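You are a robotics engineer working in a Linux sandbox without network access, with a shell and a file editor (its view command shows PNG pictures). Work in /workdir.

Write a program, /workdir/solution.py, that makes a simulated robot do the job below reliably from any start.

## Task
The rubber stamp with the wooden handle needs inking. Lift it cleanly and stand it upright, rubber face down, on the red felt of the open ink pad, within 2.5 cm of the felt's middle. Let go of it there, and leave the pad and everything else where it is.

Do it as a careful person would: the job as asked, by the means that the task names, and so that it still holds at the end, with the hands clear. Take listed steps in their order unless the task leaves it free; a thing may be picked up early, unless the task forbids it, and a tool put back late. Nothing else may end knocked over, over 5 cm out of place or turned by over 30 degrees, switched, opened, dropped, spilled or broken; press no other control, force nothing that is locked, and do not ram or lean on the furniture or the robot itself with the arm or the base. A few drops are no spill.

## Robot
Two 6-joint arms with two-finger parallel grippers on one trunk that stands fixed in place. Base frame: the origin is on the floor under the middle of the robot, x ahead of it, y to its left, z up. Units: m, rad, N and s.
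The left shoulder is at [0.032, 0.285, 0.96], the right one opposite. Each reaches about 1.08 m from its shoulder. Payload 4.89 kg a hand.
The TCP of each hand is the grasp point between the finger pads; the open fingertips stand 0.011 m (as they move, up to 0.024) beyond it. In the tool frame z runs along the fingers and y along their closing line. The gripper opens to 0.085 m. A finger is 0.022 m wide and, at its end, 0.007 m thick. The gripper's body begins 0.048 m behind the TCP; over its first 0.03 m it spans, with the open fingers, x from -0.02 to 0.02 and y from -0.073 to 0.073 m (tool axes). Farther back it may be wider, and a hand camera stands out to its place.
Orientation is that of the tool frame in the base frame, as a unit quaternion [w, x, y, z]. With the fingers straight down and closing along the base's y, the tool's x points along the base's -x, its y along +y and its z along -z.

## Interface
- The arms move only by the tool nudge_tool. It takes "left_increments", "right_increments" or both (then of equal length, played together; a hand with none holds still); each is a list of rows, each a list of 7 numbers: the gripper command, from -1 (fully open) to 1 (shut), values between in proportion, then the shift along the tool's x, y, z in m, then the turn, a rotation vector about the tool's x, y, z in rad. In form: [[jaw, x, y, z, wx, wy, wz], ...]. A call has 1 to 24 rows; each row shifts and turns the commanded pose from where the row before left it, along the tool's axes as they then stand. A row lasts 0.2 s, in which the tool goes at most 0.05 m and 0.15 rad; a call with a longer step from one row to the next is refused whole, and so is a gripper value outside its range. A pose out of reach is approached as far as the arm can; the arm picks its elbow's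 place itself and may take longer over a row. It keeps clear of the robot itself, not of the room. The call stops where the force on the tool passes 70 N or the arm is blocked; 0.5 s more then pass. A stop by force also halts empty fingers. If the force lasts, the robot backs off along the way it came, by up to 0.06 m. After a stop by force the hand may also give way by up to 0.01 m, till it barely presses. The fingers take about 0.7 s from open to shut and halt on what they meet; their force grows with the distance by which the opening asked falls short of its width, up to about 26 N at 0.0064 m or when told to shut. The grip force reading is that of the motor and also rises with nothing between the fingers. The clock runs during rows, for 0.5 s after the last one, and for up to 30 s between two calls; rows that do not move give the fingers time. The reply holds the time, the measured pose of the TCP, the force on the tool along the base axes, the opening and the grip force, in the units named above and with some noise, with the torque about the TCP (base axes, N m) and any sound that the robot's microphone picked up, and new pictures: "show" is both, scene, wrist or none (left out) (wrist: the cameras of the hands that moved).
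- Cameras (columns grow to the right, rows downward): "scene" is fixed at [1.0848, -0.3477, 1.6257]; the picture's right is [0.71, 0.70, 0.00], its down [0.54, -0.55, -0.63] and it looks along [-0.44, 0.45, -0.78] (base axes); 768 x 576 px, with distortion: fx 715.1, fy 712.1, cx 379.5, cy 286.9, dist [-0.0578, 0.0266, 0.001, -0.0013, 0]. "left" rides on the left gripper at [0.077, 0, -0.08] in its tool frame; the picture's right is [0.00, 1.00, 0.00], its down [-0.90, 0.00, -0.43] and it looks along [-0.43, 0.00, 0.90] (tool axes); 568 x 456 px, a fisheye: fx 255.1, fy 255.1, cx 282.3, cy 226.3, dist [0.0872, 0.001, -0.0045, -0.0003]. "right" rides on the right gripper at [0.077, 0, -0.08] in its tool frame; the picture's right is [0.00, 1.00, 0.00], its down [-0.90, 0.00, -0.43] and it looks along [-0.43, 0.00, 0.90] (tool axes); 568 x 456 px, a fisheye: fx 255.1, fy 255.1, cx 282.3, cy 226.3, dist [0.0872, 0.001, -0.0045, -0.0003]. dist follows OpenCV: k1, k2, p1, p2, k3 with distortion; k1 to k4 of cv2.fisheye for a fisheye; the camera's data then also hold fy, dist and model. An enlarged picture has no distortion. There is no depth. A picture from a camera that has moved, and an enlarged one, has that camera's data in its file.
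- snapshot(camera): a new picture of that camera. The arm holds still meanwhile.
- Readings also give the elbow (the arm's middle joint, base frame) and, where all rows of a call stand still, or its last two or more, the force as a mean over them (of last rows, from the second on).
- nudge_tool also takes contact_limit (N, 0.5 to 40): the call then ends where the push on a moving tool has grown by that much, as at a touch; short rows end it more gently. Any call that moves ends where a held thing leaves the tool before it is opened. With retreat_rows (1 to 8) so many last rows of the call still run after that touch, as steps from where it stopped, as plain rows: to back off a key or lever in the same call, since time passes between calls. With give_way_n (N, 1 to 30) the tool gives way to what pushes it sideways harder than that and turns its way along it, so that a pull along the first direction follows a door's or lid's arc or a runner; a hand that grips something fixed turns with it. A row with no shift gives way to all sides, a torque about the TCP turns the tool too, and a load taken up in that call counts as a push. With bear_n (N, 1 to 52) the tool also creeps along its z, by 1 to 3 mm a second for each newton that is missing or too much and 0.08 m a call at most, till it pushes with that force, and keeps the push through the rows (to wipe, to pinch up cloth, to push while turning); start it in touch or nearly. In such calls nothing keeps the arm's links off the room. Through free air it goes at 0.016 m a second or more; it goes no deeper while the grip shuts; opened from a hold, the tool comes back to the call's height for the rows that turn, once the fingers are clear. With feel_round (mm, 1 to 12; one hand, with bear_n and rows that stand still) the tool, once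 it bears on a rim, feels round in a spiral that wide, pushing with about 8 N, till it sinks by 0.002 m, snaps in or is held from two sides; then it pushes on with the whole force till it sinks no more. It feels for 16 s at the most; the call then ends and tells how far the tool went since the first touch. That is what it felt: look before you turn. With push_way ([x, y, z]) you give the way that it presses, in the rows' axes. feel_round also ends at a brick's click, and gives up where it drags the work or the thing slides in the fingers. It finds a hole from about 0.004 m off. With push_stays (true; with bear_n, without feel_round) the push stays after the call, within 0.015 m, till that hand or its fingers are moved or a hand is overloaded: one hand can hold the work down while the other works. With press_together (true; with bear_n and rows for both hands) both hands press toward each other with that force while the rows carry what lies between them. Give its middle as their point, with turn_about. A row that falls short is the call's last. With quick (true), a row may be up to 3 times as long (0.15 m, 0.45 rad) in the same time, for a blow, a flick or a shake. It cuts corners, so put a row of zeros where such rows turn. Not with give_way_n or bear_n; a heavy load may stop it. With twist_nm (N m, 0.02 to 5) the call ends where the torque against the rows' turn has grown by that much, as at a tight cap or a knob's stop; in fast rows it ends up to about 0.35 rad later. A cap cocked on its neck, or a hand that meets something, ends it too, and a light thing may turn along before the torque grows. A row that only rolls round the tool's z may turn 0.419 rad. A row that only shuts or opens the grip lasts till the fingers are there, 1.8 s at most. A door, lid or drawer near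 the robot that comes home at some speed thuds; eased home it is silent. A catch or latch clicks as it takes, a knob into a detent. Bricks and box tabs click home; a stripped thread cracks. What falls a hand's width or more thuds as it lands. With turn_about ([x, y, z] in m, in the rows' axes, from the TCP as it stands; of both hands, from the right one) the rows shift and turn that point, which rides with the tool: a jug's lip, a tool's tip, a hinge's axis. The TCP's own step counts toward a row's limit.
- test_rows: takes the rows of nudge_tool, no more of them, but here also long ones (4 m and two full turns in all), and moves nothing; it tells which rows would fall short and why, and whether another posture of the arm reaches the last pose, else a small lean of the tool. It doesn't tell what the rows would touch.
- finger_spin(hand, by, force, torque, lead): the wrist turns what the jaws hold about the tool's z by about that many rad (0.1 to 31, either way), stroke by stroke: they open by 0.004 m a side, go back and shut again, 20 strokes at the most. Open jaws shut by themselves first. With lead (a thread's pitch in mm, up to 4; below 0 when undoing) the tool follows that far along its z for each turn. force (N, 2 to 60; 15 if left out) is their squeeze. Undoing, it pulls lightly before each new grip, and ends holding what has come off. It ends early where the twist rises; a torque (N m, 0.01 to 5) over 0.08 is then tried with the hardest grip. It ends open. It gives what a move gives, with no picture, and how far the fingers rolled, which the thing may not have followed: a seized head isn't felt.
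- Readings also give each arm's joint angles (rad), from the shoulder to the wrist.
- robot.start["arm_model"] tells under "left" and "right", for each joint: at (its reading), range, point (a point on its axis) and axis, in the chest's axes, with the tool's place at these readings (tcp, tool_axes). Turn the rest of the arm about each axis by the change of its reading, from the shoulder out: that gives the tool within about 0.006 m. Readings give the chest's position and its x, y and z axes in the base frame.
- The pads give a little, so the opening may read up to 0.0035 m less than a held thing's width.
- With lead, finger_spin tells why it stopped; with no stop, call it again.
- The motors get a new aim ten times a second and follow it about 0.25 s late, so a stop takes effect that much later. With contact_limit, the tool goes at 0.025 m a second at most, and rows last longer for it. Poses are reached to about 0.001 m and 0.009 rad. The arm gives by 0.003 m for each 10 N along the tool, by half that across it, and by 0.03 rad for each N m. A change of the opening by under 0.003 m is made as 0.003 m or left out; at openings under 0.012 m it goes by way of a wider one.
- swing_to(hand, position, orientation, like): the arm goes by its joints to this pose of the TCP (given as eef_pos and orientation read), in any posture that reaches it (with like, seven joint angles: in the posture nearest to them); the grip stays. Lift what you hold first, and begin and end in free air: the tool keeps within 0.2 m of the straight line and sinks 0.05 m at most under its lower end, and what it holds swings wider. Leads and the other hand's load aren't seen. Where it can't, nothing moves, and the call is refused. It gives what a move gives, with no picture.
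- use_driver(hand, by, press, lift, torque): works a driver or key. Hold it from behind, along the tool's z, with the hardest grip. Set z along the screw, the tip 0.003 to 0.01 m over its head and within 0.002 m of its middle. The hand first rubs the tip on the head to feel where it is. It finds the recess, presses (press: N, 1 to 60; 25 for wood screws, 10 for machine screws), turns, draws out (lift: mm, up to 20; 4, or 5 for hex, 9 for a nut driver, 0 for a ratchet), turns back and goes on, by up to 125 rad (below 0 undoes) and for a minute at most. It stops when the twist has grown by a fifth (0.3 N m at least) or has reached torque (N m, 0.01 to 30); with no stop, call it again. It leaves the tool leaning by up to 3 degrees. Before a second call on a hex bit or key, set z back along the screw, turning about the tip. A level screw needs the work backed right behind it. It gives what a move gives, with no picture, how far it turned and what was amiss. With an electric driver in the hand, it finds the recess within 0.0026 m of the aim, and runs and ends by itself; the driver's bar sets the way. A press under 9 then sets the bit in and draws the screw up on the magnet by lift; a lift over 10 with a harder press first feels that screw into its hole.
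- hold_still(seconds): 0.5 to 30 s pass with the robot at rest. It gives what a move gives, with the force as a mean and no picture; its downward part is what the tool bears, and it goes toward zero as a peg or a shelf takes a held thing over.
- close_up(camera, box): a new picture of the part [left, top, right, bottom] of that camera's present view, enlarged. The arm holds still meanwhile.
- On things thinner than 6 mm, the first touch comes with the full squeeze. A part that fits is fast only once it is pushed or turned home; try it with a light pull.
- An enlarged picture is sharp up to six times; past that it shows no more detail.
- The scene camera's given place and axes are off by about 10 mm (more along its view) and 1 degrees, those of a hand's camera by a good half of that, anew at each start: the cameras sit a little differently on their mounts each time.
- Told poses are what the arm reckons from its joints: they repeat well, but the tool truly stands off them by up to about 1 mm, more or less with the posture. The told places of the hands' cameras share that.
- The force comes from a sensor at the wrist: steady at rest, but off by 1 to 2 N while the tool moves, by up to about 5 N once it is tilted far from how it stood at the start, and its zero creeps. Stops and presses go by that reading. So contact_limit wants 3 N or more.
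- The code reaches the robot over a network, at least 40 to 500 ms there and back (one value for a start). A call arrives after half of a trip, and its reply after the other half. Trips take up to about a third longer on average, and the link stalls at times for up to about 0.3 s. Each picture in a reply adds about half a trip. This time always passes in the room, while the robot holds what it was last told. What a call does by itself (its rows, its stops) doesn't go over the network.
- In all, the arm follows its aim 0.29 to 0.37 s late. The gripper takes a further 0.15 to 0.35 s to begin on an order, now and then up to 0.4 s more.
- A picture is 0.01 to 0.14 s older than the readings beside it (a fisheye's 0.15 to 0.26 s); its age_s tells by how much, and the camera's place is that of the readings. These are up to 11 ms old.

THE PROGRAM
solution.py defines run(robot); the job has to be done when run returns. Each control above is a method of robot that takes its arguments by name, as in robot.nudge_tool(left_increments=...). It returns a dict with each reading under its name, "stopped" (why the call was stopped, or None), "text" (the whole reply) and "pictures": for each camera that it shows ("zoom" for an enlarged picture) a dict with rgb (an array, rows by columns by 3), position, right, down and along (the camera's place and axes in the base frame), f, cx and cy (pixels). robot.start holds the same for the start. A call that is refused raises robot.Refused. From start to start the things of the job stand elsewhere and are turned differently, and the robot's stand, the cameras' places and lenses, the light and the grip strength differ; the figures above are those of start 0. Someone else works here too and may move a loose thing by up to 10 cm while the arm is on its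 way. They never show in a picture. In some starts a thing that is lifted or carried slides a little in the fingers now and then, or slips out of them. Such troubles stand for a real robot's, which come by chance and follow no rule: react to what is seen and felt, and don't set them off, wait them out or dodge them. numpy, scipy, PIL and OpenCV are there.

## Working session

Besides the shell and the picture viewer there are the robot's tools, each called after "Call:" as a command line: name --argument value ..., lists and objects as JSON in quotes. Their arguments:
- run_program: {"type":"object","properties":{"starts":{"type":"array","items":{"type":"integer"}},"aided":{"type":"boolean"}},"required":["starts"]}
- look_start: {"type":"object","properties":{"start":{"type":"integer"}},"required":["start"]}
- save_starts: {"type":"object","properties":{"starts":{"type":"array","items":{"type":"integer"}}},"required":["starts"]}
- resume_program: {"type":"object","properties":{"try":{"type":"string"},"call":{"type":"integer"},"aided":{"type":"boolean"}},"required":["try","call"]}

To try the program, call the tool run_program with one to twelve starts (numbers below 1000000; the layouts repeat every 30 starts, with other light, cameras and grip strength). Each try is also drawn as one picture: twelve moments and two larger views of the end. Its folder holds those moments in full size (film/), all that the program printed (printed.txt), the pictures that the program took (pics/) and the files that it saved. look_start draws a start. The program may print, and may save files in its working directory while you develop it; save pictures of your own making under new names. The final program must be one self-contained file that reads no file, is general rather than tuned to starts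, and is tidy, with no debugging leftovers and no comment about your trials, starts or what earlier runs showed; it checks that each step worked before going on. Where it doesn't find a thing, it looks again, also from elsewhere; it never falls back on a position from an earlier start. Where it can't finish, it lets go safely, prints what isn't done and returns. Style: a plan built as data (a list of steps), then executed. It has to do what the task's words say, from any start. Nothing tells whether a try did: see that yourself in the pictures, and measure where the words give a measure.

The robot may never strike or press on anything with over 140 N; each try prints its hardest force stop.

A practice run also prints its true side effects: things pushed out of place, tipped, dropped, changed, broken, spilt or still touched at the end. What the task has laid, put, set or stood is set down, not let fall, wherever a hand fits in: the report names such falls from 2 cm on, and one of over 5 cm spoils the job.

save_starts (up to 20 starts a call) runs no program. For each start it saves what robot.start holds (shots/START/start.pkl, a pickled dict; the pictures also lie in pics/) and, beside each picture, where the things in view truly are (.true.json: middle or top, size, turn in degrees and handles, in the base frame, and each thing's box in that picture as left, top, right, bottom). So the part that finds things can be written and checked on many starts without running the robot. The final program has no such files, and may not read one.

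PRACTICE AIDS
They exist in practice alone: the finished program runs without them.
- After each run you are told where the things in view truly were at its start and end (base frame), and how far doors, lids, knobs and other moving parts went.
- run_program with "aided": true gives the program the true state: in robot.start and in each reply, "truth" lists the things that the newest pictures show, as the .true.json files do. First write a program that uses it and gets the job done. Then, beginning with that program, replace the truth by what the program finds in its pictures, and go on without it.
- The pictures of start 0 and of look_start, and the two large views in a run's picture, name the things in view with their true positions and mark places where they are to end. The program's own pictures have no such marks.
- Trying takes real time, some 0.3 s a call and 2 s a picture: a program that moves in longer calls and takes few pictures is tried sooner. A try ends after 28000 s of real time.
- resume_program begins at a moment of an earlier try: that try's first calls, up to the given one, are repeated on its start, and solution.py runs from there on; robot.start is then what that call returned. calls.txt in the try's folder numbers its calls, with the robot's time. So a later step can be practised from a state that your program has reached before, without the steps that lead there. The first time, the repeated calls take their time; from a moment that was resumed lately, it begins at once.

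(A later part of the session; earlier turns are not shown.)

Call:
run_program --starts '[25]' --aided true

```text
start 25: the program ran to its end; ended at 35 s after 46 calls; force stops 0; side effects: none; picture: runs/003_start25/film.png
truly, at the start (base frame, m): rubber stamp middle [0.848, -0.13, 0.919], turned 0.0 degrees; ink pad top [0.826, 0.085, 0.864], turned -35.0 degrees; ink pad middle [0.847, 0.115, 0.858], turned -35.0 degrees
truly, at the end (base frame, m): rubber stamp middle [0.826, 0.085, 0.903], turned -35.0 degrees; ink pad top [0.826, 0.085, 0.864], turned -35.0 degrees; ink pad middle [0.847, 0.115, 0.858], turned -35.0 degrees; half-lap joint sample middle [0.848, -0.13, 0.865], turned 90.0 degrees; thickness gauge lever middle [1.029, 0.348, 1.226], turned to -0.0 degrees (shut 0.0, open 70.0); thickness gauge probe middle [1.06, 0.4, 1.123], slid to -0.0 (shut 0.0, open 0.07)
truly, parts that move: strapping machine switch switch turns from 0 (shut) to 90 (open) degrees: -0 at the start, -0 to -0 on the way, -0 at the end; thickness gauge lever turns from 0 (shut) to 70 (open) degrees: -0 at the start, -0 to -0 on the way, -0 at the end; thickness gauge probe slides from 0 (shut) to 70 (open) mm: -0 at the start, -0 to -0 on the way, -0 at the end
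3.3, -1.0, 3.8] 0.03 [0.613, 1.103, 0.0, 0.677, 2.119, 2.302, 1.087] 29.4
go [0.826 0.085 0.919] [0.8262, 0.0849, 0.9249] stopped in row 5 (right hand): the force on the tool changed by as much as was asked; the commanded pose now lies on the row's line, as far along as the tool got [2.8, -1.4, 5.0] 0.03 [0.613, 1.115, 0.0, 0.668, 2.107, 2.3, 1.1] 31.3
time_s: 31.3
left_eef_pos: [0.5616, 0.2609, 1.1395]
left_orientation: [0.001, -0.001, 1.0, 0.0]
left_wrist_force: [0.3, -0.1, -0.3]
left_wrist_torque: [0.01, 0.04, 0.01]
left_grip_width: 0.0853
left_grip_force: 0.1
left_joint angles: [0.049, 0.038, 0.0, 1.541, 1.581, 1.571, 0.052]
left_elbow: [0.076, 0.412, 1.385]
right_eef_pos: [0.8262, 0.0849, 0.9249]
right_orientation: [0.365, 0.279, 0.881, -0.117]
right_wrist_force: [2.8, -1.4, 5.0]
right_wrist_torque: [0.38, 0.57, -0.09]
right_grip_width: 0.03
right_grip_force: 37.6
right_joint angles: [0.613, 1.115, 0.0, 0.668, 2.107, 2.3, 1.1]
right_elbow: [0.3679, -0.1953, 1.1469]
right joints allow a turn about the tool's z of: [1.92, -4.014]
chest position: [-0.0, 0.0002, 0.96]
chest axes: [[1.0, 0.0, 0.0], [0.0, 1.0, 0.0], [0.0, 0.0, 1.0]]
stopped in row 5 (right hand): the force on the tool changed by as much as was asked; the commanded pose now lies on the row's line, as far along as the tool got
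go [0.8262 0.0849 0.9249] [0.8261, 0.0849, 0.9247] None [3.0, -0.8, 4.1] 0.0853 [0.611, 1.112, 0.0, 0.674, 2.114, 2.293, 1.101] 33.1
go [0.78   0.1177 0.9814] [0.7838, 0.1149, 0.9768] None [2.4, -0.9, 3.3] 0.0853 [0.67, 1.042, 0.0, 0.665, 1.979, 2.318, 1.175] 34.4
[{'name': 'rubber stamp', 'centre': [0.826, 0.085, 0.903], 'size': [0.062, 0.032, 0.078], 'yaw': -35.0, 'tilt': 0, 'foot_top_z': [0.864, 0.942], 'handles': [[0.826, 0.085, 0.925]]}, {'name': 'ink pad', 'top': [0.826, 0.085, 0.864], 'size': [0.096, 0.058], 'yaw': -35.0}, {'name': 'ink pad', 'centre': [0.847, 0.115, 0.858], 'size': [0.11, 0.144, 0.016], 'yaw': -35.0, 'tilt': 0, 'foot_top_z': [0.85, 0.866]}, {'name': 'half-lap joint sample', 'centre': [0.848, -0.13, 0.865], 'size': [0.16, 0.05, 0.03], 'yaw': 90.0, 'tilt': 0, 'foot_top_z': [0.85, 0.88]}, {'name': 'thickness gauge lever', 'centre': [1.029, 0.348, 1.226], 'handles': [[0.986, 0.348, 1.287]], 'moves': 'turns', 'axis': [0.0, -1.0, 0.0], 'pivot': [1.1, 0.364, 1.125], 'now': -0.0, 'shut_open': [0.0, 70.0]}, {'name': 'thickness gauge probe', 'centre': [1.06, 0.4, 1.123], 'moves': 'slides', 'axis': [0.0, 0.0, -1.0], 'now': -0.0, 'shut_open': [0.0, 0.07]}]
```

```bash
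cd /workdir; ls runs/003_start25 runs/003_start25/pics | tr '\n' ' '; grep -v '^left_\|chest' runs/003_start25/printed.txt | cut -c1-420 | head -60; cat > dev/mont.py <<'E'
import sys,cv2,numpy as np
out,cols,w=sys.argv[1],int(sys.argv[2]),int(sys.argv[3]); ims=[]
h=int(w*0.8)
for f in sys.argv[4:]:
    im=cv2.imread(f); s=min(w/im.shape[1],h/im.shape[0]); im=cv2.resize(im,None,fx=s,fy=s,interpolation=cv2.INTER_AREA if s<1 else cv2.INTER_CUBIC)
    c=np.zeros((h,w,3),np.uint8); c[:im.shape[0],:im.shape[1]]=im[:h,:w]; cv2.putText(c,f.split('/')[-1][:-4],(5,18),0,.55,(0,255,255),1); ims.append(c)
while len(ims)%cols: ims.append(ims[0]*0)
cv2.imwrite(out,np.vstack([np.hstack(ims[i:i+cols]) for i in range(0,len(ims),cols)]))
E
```

```text
runs/003_start25: calls.txt film film.png log.pkl pics printed.txt solution.py  runs/003_start25/pics: 000_left.json 000_left.png 000_right.json 000_right.png 000_scene.json 000_scene.png 001_zoom.json 001_zoom.png 002_zoom.json 002_zoom.png 005_right.json 005_right.png 006_zoom.json 006_zoom.png 010_right.json 010_right.png 011_zoom.json 011_zoom.png 014_right.json 014_right.png 015_zoom.json 015_zoom.png 019_right.json 019_right.png 020_zoom.json 020_zoom.png 023_right.json 023_right.png 024_zoom.json 024_zoom.png 028_right.json 028_right.png 029_zoom.json 029_zoom.png 030_scene.json 030_scene.png 033_right.json 033_right.png 035_right.json 035_right.png 038_right.json 038_right.png 039_scene.json 039_scene.png 041_right.json 041_right.png 042_scene.json 042_scene.png 044_right.json 044_right.png 046_right.json 046_right.png 050_right.json 050_right.png 051_scene.json 051_scene.png [{'name': 'rubber stamp', 'centre': [0.848, -0.13, 0.919], 'size': [0.062, 0.032, 0.078], 'yaw': 0.0, 'tilt': 0, 'foot_top_z': [0.88, 0.958], 'handles': [[0.848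, -0.13, 0.941]]}, {'name': 'ink pad', 'top': [0.826, 0.085, 0.864], 'size': [0.096, 0.058], 'yaw': -35.0}, {'name': 'ink pad', 'centre': [0.847, 0.115, 0.858], 'size': [0.11, 0.144, 0.016], 'yaw': -35.0, 'tilt': 0, 'foot_top_z': [0.85, 0.866]}]
{'position': array([ 1.1989, -0.0231,  1.6184]), 'right': array([0.0406, 0.9992, 0.    ]), 'down': array([ 0.769 , -0.0313, -0.6385]), 'along': array([-0.6379,  0.0259, -0.7696]), 'f': 3690.9, 'cx': 976.1, 'cy': -590.4, 'age_s': 0.11} (576, 768, 3) 5.06 times; it has an f, cx and cy of its own
go [ 0.848 -0.13   1.071] [0.8473, -0.1298, 1.0715] None [-0.3, -0.3, -0.4] 0.0853 [0.192, 0.984, 0.0, 0.279, 1.265, 1.571, 0.194] 3.1
go [ 0.828 -0.13   1.041] [0.828, -0.1295, 1.0409] None [2.7, -1.2, 2.8] 0.0853 [0.232, 0.583, 0.0, 1.279, 2.375, 1.686, 0.202] 6.1
go [ 0.798 -0.13   1.011] [0.798, -0.13, 1.0111] None [3.8, -1.8, 4.1] 0.0853 [0.26, 0.545, 0.0, 1.595, 2.908, 1.751, 0.185] 8.7
go [ 0.808 -0.17   0.991] [0.8084, -0.1706, 0.9911] None [2.5, -1.7, 2.8] 0.0853 [-0.009, 0.541, 0.0, 1.623, 2.777, 1.044, -0.625] 12.1
go [ 0.808 -0.13   0.981] [0.8075, -0.1294, 0.981] None [3.4, -2.1, 4.8] 0.0853 [0.257, 0.6, 0.0, 1.592, 2.962, 1.747, 0.183] 15.4
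go [ 0.848 -0.13   0.941] [0.8478, -0.1311, 0.9403] None [2.8, -1.8, 4.3] 0.0853 [0.243, 0.728, 0.0, 1.482, 2.969, 1.749, 0.176] 17.9
go [ 0.848 -0.13   0.941] [0.8483, -0.1297, 0.9407] None [3.4, -1.7, 4.7] 0.03 [0.241, 0.73, 0.0, 1.485, 2.986, 1.74, 0.175] 20.9
go [ 0.848 -0.13   0.941] [0.8483, -0.1297, 0.9407] None [3.4, -1.9, 4.5] 0.03 [0.241, 0.73, 0.0, 1.485, 2.986, 1.74, 0.175] 21.8
time_s: 21.8
right_eef_pos: [0.8483, -0.1297, 0.9407]
right_orientation: [0.384, 0.002, 0.924, 0.001]
right_wrist_force: [3.4, -1.9, 4.5]
right_wrist_torque: [0.19, 0.8, 0.17]
right_grip_width: 0.03
right_grip_force: 38.3
right_joint angles: [0.241, 0.73, 0.0, 1.485, 2.986, 1.74, 0.175]
right_elbow: [0.333, -0.3451, 1.277]
right joints allow a turn about the tool's z of: [2.793, -3.142]
go [ 0.848 -0.13   0.971] [0.8476, -0.1299, 0.9714] None [3.0, -1.8, 3.9] 0.03 [0.243, 0.686, 0.0, 1.47, 2.925, 1.742, 0.166] 22.9
time_s: 22.9
right_eef_pos: [0.8476, -0.1299, 0.9714]
right_orientation: [0.383, -0.003, 0.924, -0.002]
right_wrist_force: [3.0, -1.8, 3.9]
right_wrist_torque: [0.17, 0.75, 0.13]
right_grip_width: 0.03
right_grip_force: 38.5
right_joint angles: [0.243, 0.686, 0.0, 1.47, 2.925, 1.742, 0.166]
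right_elbow: [0.3201, -0.349, 1.2889]
right joints allow a turn about the tool's z of: [2.793, -3.142]
go [0.826 0.085 0.974] [0.8256, 0.0852, 0.9744] None [3.6, -2.2, 2.3] 0.03 [0.394, 0.822, 0.0, 1.208, 2.803, 1.415, -0.152] 25.2
go [0.826 0.085 0.974] [0.8267, 0.0847, 0.9745] None [3.3, -0.8, 3.0] 0.03 [0.613, 1.086, 0.0, 0.6, 2.009, 2.3, 1.1] 28.1
go [0.826 0.085 0.934] [0.8259, 0.0849, 0.9332] None [3.3, -1.0, 3.8] 0.03 [0.613, 1.103, 0.0, 0.677, 2.119, 2.302, 1.087] 29.4
go [0.826 0.085 0.919] [0.8262, 0.0849, 0.9249] stopped in row 5 (right hand): the force on the tool changed by as much as was asked; the commanded pose now lies on the row's line, as far along as the tool got [2.8, -1.4, 5.0] 0.03 [0.613, 1.115, 0.0, 0.668, 2.107, 2.3, 1.1] 31.3
time_s: 31.3
right_eef_pos: [0.8262, 0.0849, 0.9249]
right_orientation: [0.365, 0.279, 0.881, -0.117]
right_wrist_force: [2.8, -1.4, 5.0]
right_wrist_torque: [0.38, 0.57, -0.09]
right_grip_width: 0.03
right_grip_force: 37.6
right_joint angles: [0.613, 1.115, 0.0, 0.668, 2.107, 2.3, 1.1]
right_elbow: [0.3679, -0.1953, 1.1469]
right joints allow a turn about the tool's z of: [1.92, -4.014]
stopped in row 5 (right hand): the force on the tool changed by as much as was asked; the commanded pose now lies on the row's line, as far along as the tool got
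go [0.8262 0.0849 0.9249] [0.8261, 0.0849, 0.9247] None [3.0, -0.8, 4.1] 0.0853 [0.611, 1.112, 0.0, 0.674, 2.114, 2.293, 1.101] 33.1
go [0.78   0.1177 0.9814] [0.7838, 0.1149, 0.9768] None [2.4, -0.9, 3.3] 0.0853 [0.67, 1.042, 0.0, 0.665, 1.979, 2.318, 1.175] 34.4
[{'name': 'rubber stamp', 'centre': [0.826, 0.085, 0.903], 'size': [0.062, 0.032, 0.078], 'yaw': -35.0, 'tilt': 0, 'foot_top_z': [0.864, 0.942], 'handles': [[0.826, 0.085, 0.925]]}, {'name': 'ink pad', 'top': [0.826, 0.085, 0.864], 'size': [0.096, 0.058], 'yaw': -35.0}, {'name': 'ink pad', 'centre': [0.847, 0.115, 0.858], 'size': [0.11, 0.144, 0.016], 'yaw': -35.0, 'tilt': 0, 'foot_top_z': [0.85, 0.866]}, {'name': 'h
```

View /workdir/runs/003_start25/film.png

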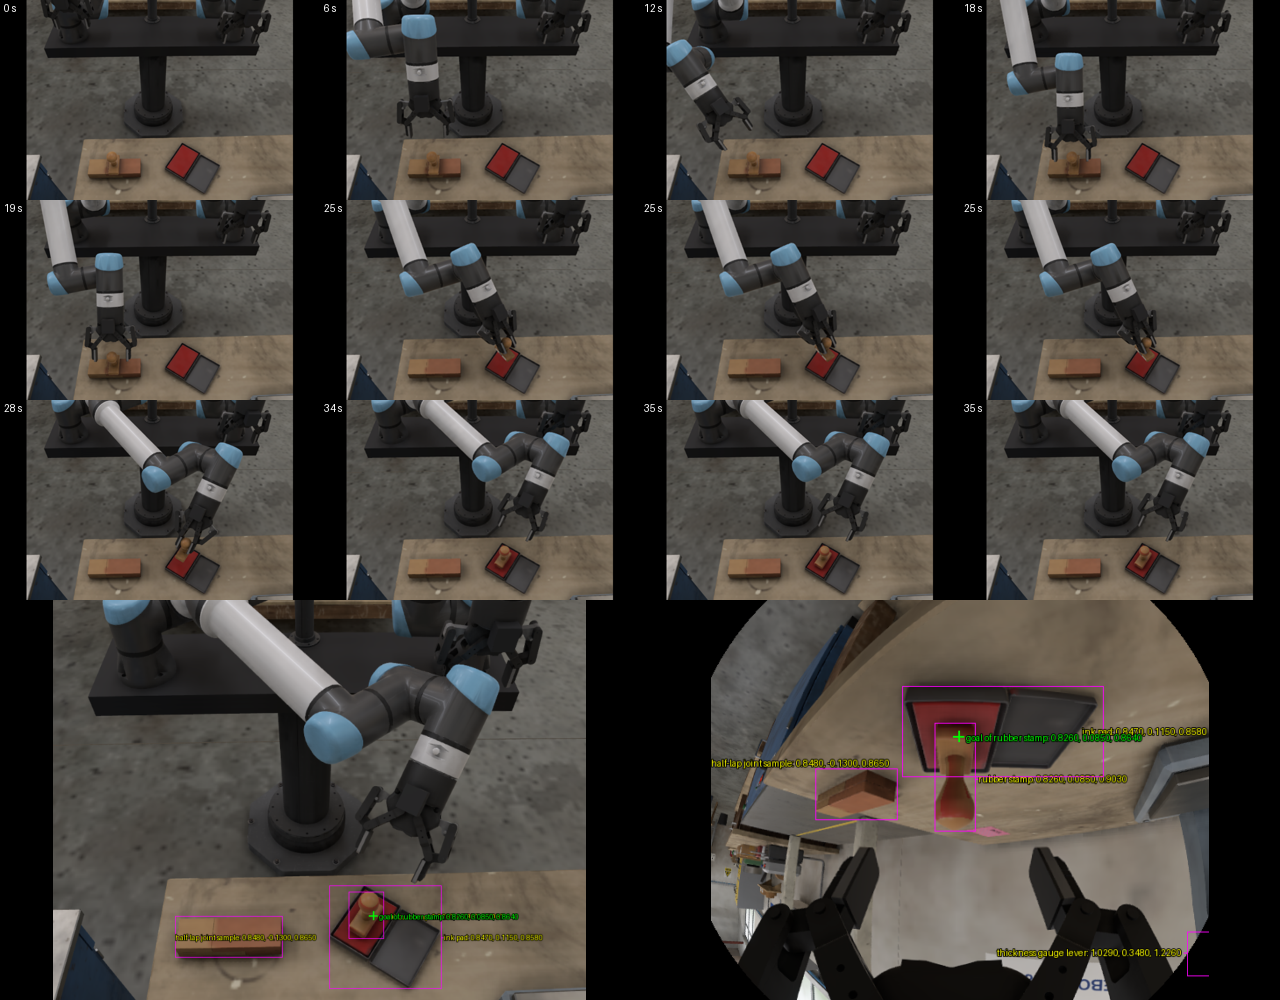

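```bash
cd /workdir; P=runs/003_start25/pics; python3 dev/mont.py dev/a.png 3 568 $P/{001_zoom,005_right,014_right,015_zoom,020_zoom,023_right,029_zoom,033_right,041_right}.png
```

```text
(no output)
```

View /workdir/dev/a.png

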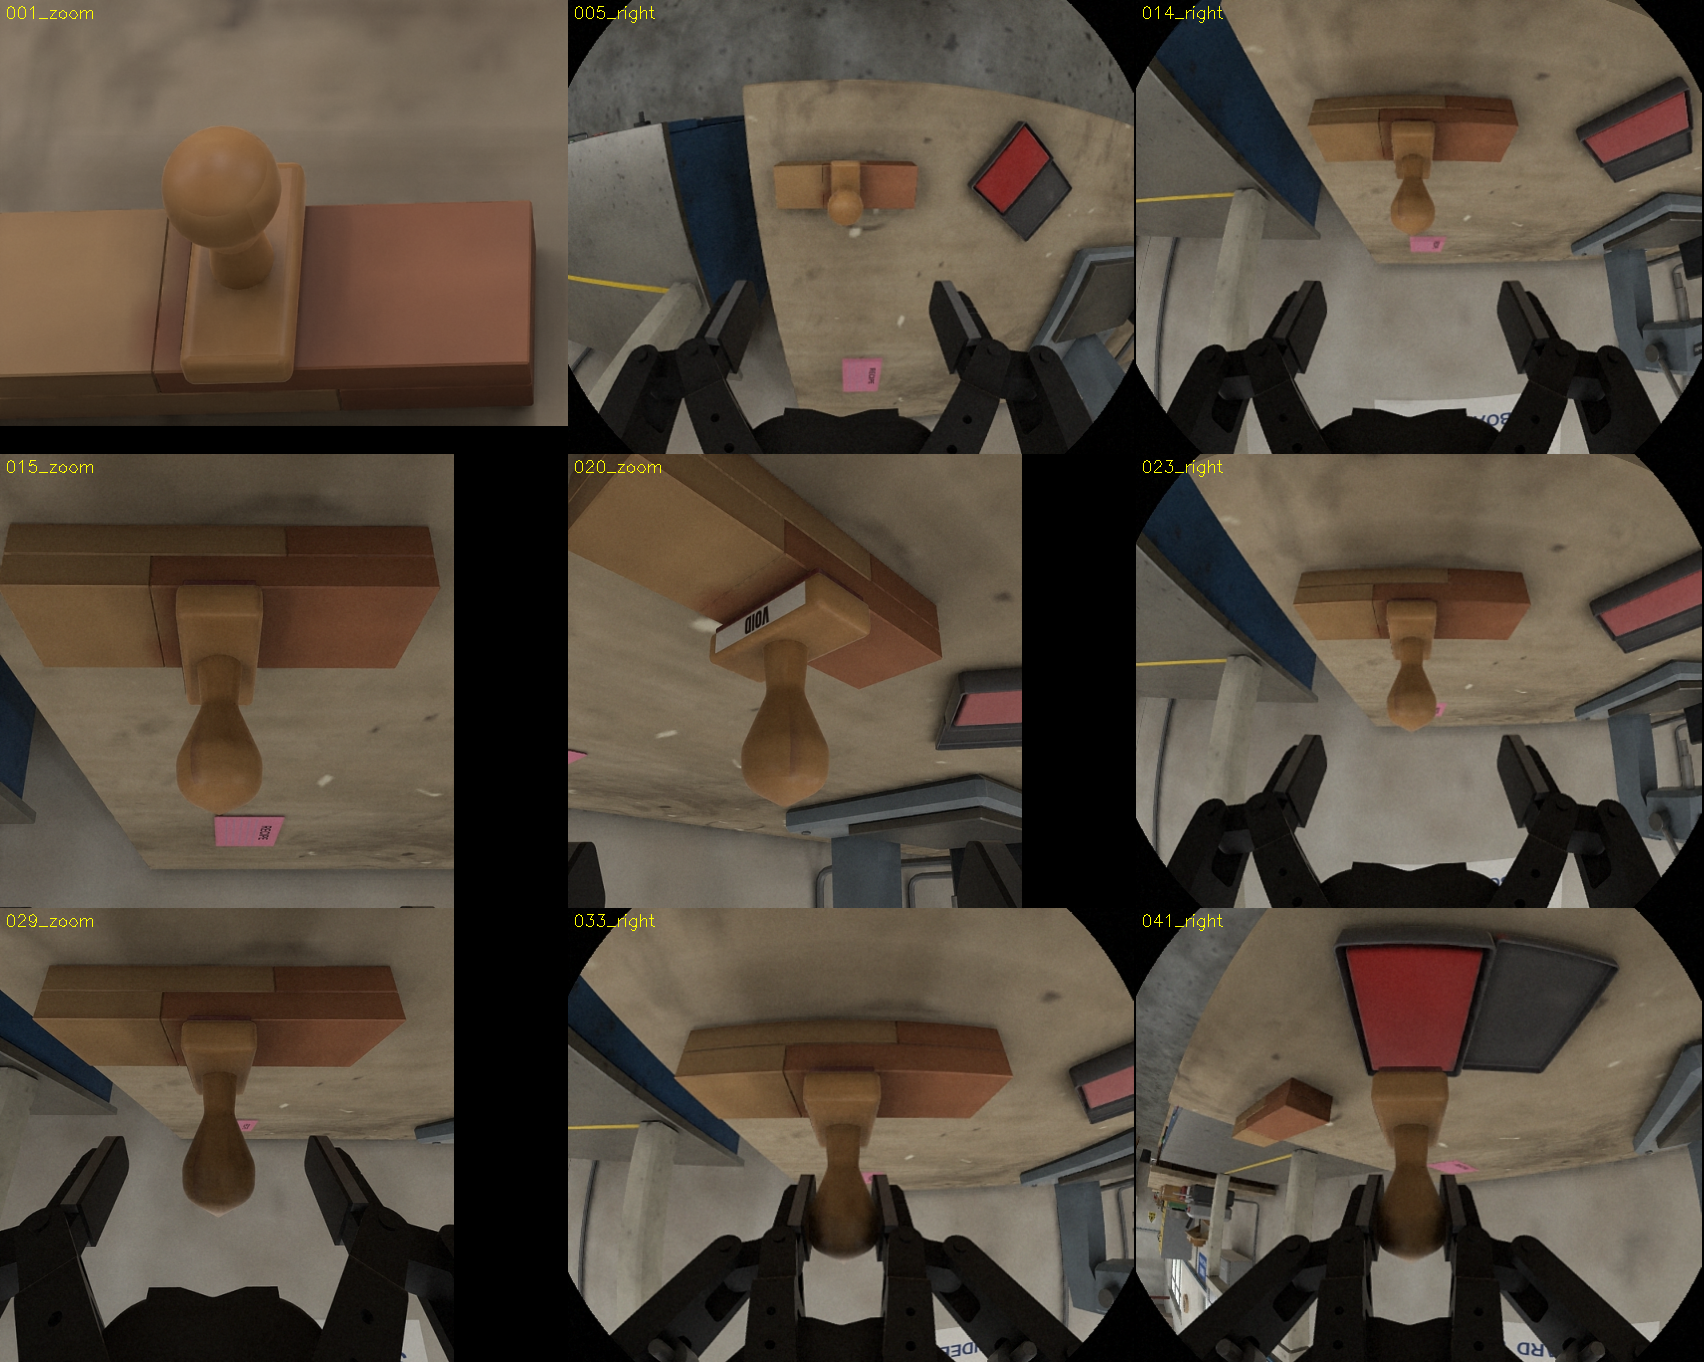

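```bash
cd /workdir; cat > dev/cam.py <<'E'
import numpy as np, cv2, pickle, json
def project(c,P):
    d=np.asarray(P,float)-c['position']; x,y,z=d@c['right'],d@c['down'],d@c['along']
    fy=c.get('fy',c['f'])
    if c.get('model')=='fisheye':
        r=np.hypot(x,y)+1e-12; t=np.arctan2(r,z); k=c['dist']; s=t*(1+k[0]*t**2+k[1]*t**4+k[2]*t**6+k[3]*t**8)/r; a,b=x*s,y*s
    else:
        a,b=x/z,y/z
        if 'dist' in c:
            k1,k2,p1,p2,k3=c['dist']; r=a*a+b*b; s=1+k1*r+k2*r*r+k3*r**3
            a,b=a*s+2*p1*a*b+p2*(r+2*a*a),b*s+p1*(r+2*b*b)+2*p2*a*b
    return np.stack([c['cx']+c['f']*a,c['cy']+fy*b],-1)
def rays(c,uv):
    uv=np.asarray(uv,float).reshape(-1,1,2); K=np.array([[c['f'],0,c['cx']],[0,c.get('fy',c['f']),c['cy']],[0,0,1]])
    if c.get('model')=='fisheye': n=cv2.fisheye.undistortPoints(uv,K,np.array(c['dist'],float))
    else: n=cv2.undistortPoints(uv,K,np.array(c.get('dist',np.zeros(5)),float))
    n=n.reshape(-1,2); d=n[:,:1]*c['right']+n[:,1:]*c['down']+c['along']; return d/np.linalg.norm(d,axis=1,keepdims=True)
def onplane(c,uv,val,ax=2):
    d=rays(c,uv); return c['position']+d*((val-c['position'][ax])/d[:,ax:ax+1])
def start(i): return pickle.load(open(f'/workdir/shots/{i}/start.pkl','rb'))
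def truth(i):
    d={}
    for t in json.load(open(f'/workdir/shots/{i}/pics/000_scene.true.json'))['things']: d['felt' if 'top' in t else t['name']]=t
    return d
E
cat > dev/t.py <<'E'
from cam import *
np.set_printoptions(precision=3,suppress=True)
c=start(11)['pictures']['scene']
print('base bottom',onplane(c,[(527,327),(741,332)],0.85))
print('felt chk',project(c,truth(11)['felt']['top']))
print('base top corner on y=.34',onplane(c,[(527,315),(741,320)],0.34,1))
print('plate',onplane(c,[(537,293),(665,297)],0.355,1))
print('head',onplane(c,[(594,160),(597,85),(680,163),(760,90)],0.42,1))
print('column',onplane(c,[(665,278),(730,280)],0.42,1))
print('table corner', onplane(start(20)['pictures']['scene'],[(348,492)],0.85), onplane(start(25)['pictures']['scene'],[(165,402)],0.85), onplane(start(8)['pictures']['scene'],[(279,467)],0.85))
c=start(6)['pictures']['scene']; print('lever top',onplane(c,[(693,5),(750,163)],0.348,1), onplane(c,[(597,300),(632,204)],0.865))
c=start(19)['pictures']['scene']; print('lever top',onplane(c,[(582,405)],0.398,1),'arch foot',onplane(c,[(62,327),(92,312)],0.8))
c=start(23)['pictures']['scene']; print('arch foot',onplane(c,[(92,272),(120,265)],0.8))
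c=start(14)['pictures']['scene']; s=start(14); print(s['left_eef_pos'])
P=onplane(c,[(268,88),(275,107),(292,100),(285,83),(305,80),(368,85),(385,85),(385,118),(368,118),(310,45),(370,45)],s['left_eef_pos'][1],1)-s['left_eef_pos']; print(P)
a=cv2.resize(c['rgb'][0:220,240:420,::-1],None,fx=4,fy=4,interpolation=cv2.INTER_CUBIC)
c=start(20)['pictures']['scene']
b=cv2.resize(c['rgb'][0:220,260:440,::-1],None,fx=4,fy=4,interpolation=cv2.INTER_CUBIC)
cv2.imwrite('a.png',np.clip(np.hstack([a,b])*1.6,0,255).astype(np.uint8))
E
cd dev; python3 t.py
```

```text
base bottom [[0.9   0.327 0.85 ]
 [1.212 0.348 0.85 ]]
felt chk [586.722 353.964]
base top corner on y=.34 [[0.899 0.34  0.862]
 [1.202 0.34  0.877]]
plate [[0.911 0.355 0.892]
 [1.093 0.355 0.899]]
head [[0.972 0.42  1.077]
 [0.959 0.42  1.183]
 [1.088 0.42  1.079]
 [1.167 0.42  1.187]]
column [[1.109 0.42  0.89 ]
 [1.205 0.42  0.893]]
table corner [[ 0.674 -0.198  0.85 ]] [[ 0.734 -0.265  0.85 ]] [[ 0.694 -0.262  0.85 ]]
lever top [[0.972 0.348 1.32 ]
 [1.106 0.348 1.124]] [[0.964 0.271 0.865]
 [0.969 0.559 0.865]]
lever top [[0.979 0.398 1.355]] arch foot [[ 1.102 -0.381  0.8  ]
 [ 1.049 -0.372  0.8  ]]
arch foot [[ 1.045 -0.351  0.8  ]
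 [ 1.    -0.344  0.8  ]]
[0.5579, 0.349, 1.0667]
[[-0.11   0.     0.083]
 [-0.103  0.     0.059]
 [-0.078  0.     0.07 ]
 [-0.086  0.     0.092]
 [-0.059  0.     0.098]
 [ 0.024  0.     0.099]
 [ 0.046  0.     0.1  ]
 [ 0.046  0.     0.058]
 [ 0.024  0.     0.056]
 [-0.05   0.     0.143]
 [ 0.027  0.     0.148]]
```

View /workdir/dev/a.png

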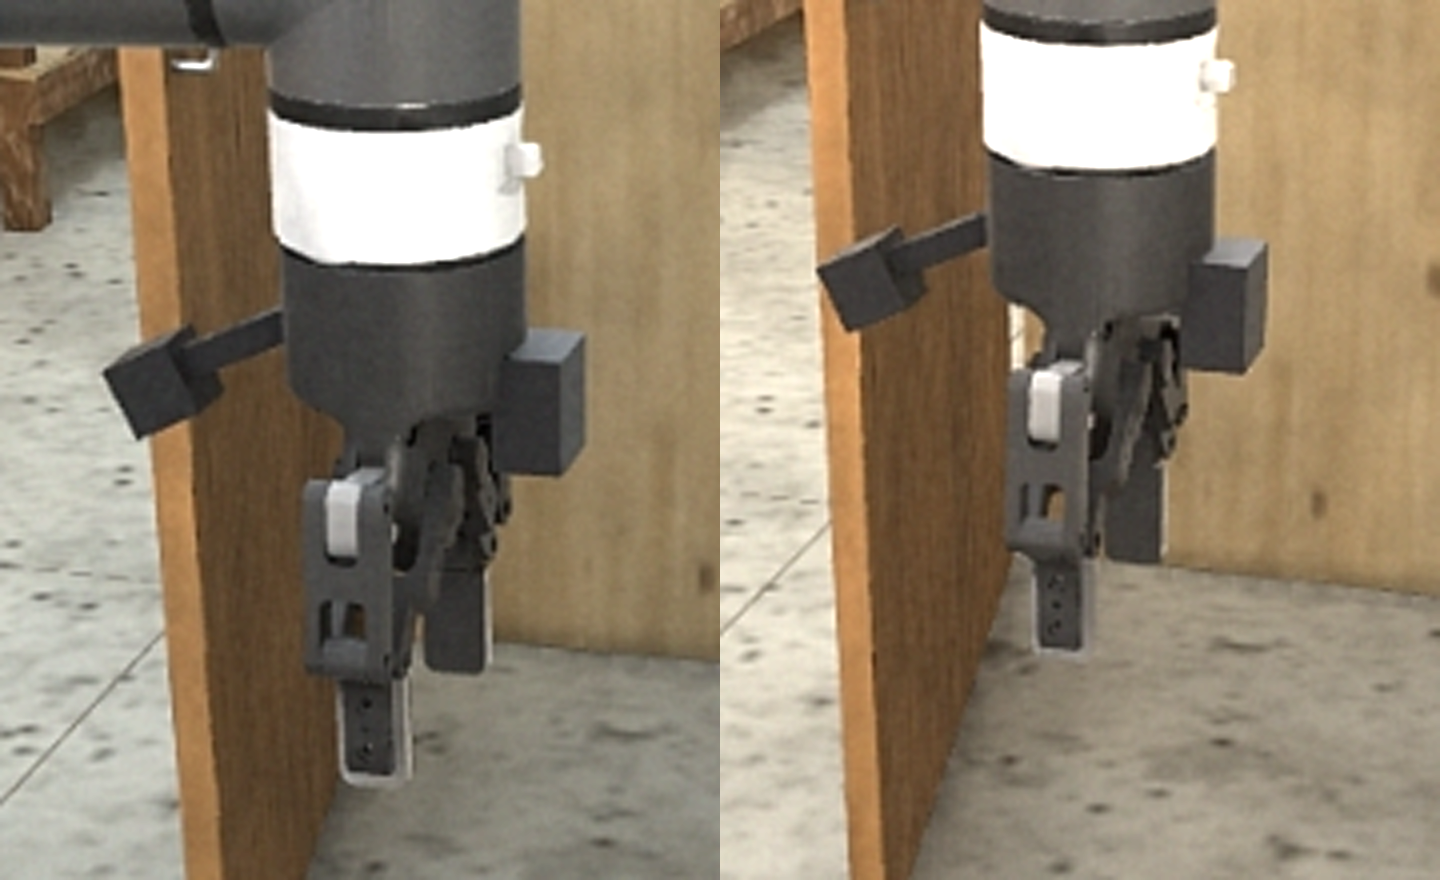

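```bash
cd /workdir; cat > solution.py <<'E'
import numpy as np, pickle
from scipy.spatial.transform import Rotation as Rot
def pose(r,h):
    q=r[h+'_orientation']; return np.array(r[h+'_eef_pos']),Rot.from_quat([q[1],q[2],q[3],q[0]]).as_matrix()
def ori(tilt,az):
    return (Rot.from_euler('z',az,degrees=True)*Rot.from_euler('y',180-tilt,degrees=True)).as_matrix()
def margin(side,p,tilt,az):
    tilt=np.radians(tilt); az=np.radians(az)
    B=np.array([0.06,0.42*side,0.96]); d=0.134
    a=np.stack([np.sin(tilt)*np.cos(az),np.sin(tilt)*np.sin(az),-np.cos(tilt)+0*az],-1)
    W=p-0.242*a-B
    rho=np.hypot(W[...,0],W[...,1]); b=np.arctan2(W[...,1],W[...,0])+side*np.arcsin(d/rho)
    e=np.stack([np.cos(b),np.sin(b),0*b],-1); n=np.stack([-np.sin(b),np.cos(b),0*b],-1)
    u=np.cross(a,n); u/=np.linalg.norm(u,axis=-1,keepdims=True)
    P=W-0.1*u
    return 0.817-np.hypot((P*e).sum(-1),P[...,2])
def plan(s,sy,f,fy,hands=('left','right')):
    az=np.arange(-80,81,2.5); best=None; f=f+[0,0,.061]
    for h in hands:
        side=1 if h=='left' else -1
        for t in (45,50,55,60):
            m1=margin(side,s+[0,0,.02],t,az); m2=margin(side,f+[0,0,.035],t,az)
            err=np.abs((az[None]-az[:,None]+sy-fy+90)%180-90)
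            M=np.minimum(m1[:,None],m2[None])
            c=(np.maximum(0,.04-M)/.01)**2+1000*(M<0.003)+(err/6)**2+(az[:,None]/50)**2+(az[None]/50)**2+((t-45)/7)**2+(f[1]>.15)*(np.minimum(az[None],0)/15)**2
            i,j=np.unravel_index(c.argmin(),c.shape)
            if best is None or c[i,j]<best[0]: best=(round(c[i,j],1),h,t,az[i],az[j],round(M[i,j],3),err[i,j])
    return best
class X:
    def __init__(s,robot): s.robot=robot; s.r=robot.start; s.log=[('start',robot.start)]; s.T={}; s.see(s.r,'start')
    def see(s,r,tag):
        for t in r.get('truth',[]): s.T['felt' if 'top' in t else t['name']]=t
        st=s.T['rubber stamp']; f=s.T['felt']; b=s.T.get('half-lap joint sample',{})
        print('   ',tag,r['time_s'],'stamp',st['centre'],st['yaw'],st['tilt'],'felt',f['top'],f['yaw'],'block',b.get('centre'),b.get('yaw'))
    def go(s,h,p,R,jaw=-1,show=None,step=0.03,tag='',**k):
        p0,R0=pose(s.r,h); p=np.array(p); w=Rot.from_matrix(R0.T@R).as_rotvec()
        n=max(1,int(np.ceil(max(np.linalg.norm(p-p0)/step,np.linalg.norm(w)/0.11))))
        rows=[];Rc=R0
        for i in range(n):
            rows.append([jaw,*(Rc.T@(p-p0)/n),*(w/n)]); Rc=Rc@Rot.from_rotvec(w/n).as_matrix()
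        rows=[[float(v) for v in r] for r in rows]+[[jaw,0,0,0,0,0,0]]*2
        for i in range(0,len(rows),24):
            kw=dict(k)
            if show and i+24>=len(rows): kw['show']=show
            s.r=s.robot.nudge_tool(**{h+'_increments':rows[i:i+24]},**kw)
            if s.r['stopped']: break
        p1,R1=pose(s.r,h)
        print(tag,'err',np.round((p1-p)*1000,1),round(Rot.from_matrix(R1.T@R).magnitude(),3),(s.r['stopped'] or '')[:90],s.r[h+'_grip_width'],s.r[h+'_grip_force'],[l for l in s.r['text'].split('\n') if 'sound' in l or 'heard' in l])
        if s.r.get('pictures'): s.log.append((tag,s.r)); s.see(s.r,tag)
def run(robot):
    x=X(robot)
    K=lambda: np.array(x.T['rubber stamp']['handles'][0]); F=lambda: np.array(x.T['felt']['top'])
    P=lambda **k: plan(K(),x.T['rubber stamp']['yaw'],F(),x.T['felt']['yaw'],**k)
    pl=P(); print(pl); _,h,t,a1,a2,_,_=pl
    o='left' if h=='right' else 'right'
    x.go(o,[.45,.5 if o=='left' else -.5,1.15],ori(0,0),step=.045,tag='park',show='both')
    for i in range(3):
        k=K(); R=ori(t,a1); x.go(h,k-R[:,2]*.10+[0,0,.02],R,tag='view',show='both')
        if np.linalg.norm(k-K())>.002:
            pl=P(hands=(h,)); print('MOVED',pl); _,h,t,a1,a2,_,_=pl; continue
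        x.go(h,k-R[:,2]*.05,R,tag='pre',show='wrist')
        if np.linalg.norm(k-K())<.002: break
        print('MOVED')
    x.go(h,k,R,tag='at',show='wrist',step=.015)
    x.go(h,k,R,jaw=1,tag='shut'); x.go(h,k,R,jaw=1,tag='shut',show='wrist')
    x.go(h,k+[0,0,.016],R,jaw=1,tag='lift',step=.008,show='wrist')
    for i in range(2):
        f=F(); R2=ori(t,a2); x.go(h,f+[0,0,.093],R2,jaw=1,tag='carry',step=.02,show='both')
        if np.linalg.norm(f-F())<.002: break
        print('MOVED PAD')
    if x.r[h+'_grip_width']>0.015:
        x.go(h,f+[0,0,.072],R2,jaw=1,tag='low',step=.01,show='wrist')
        x.go(h,f+[0,0,.055],R2,jaw=1,step=0.003,contact_limit=4,tag='down',show='wrist')
    else: print('DROPPED',x.r['text'])
    p,R=pose(x.r,h)
    x.go(h,p,R,jaw=-.4,tag='open');x.go(h,p-R[:,2]*.09,R,jaw=-.4,tag='back',show='both')
    pickle.dump(x.log,open('log.pkl','wb'))
E
```

```text
(no output)
```

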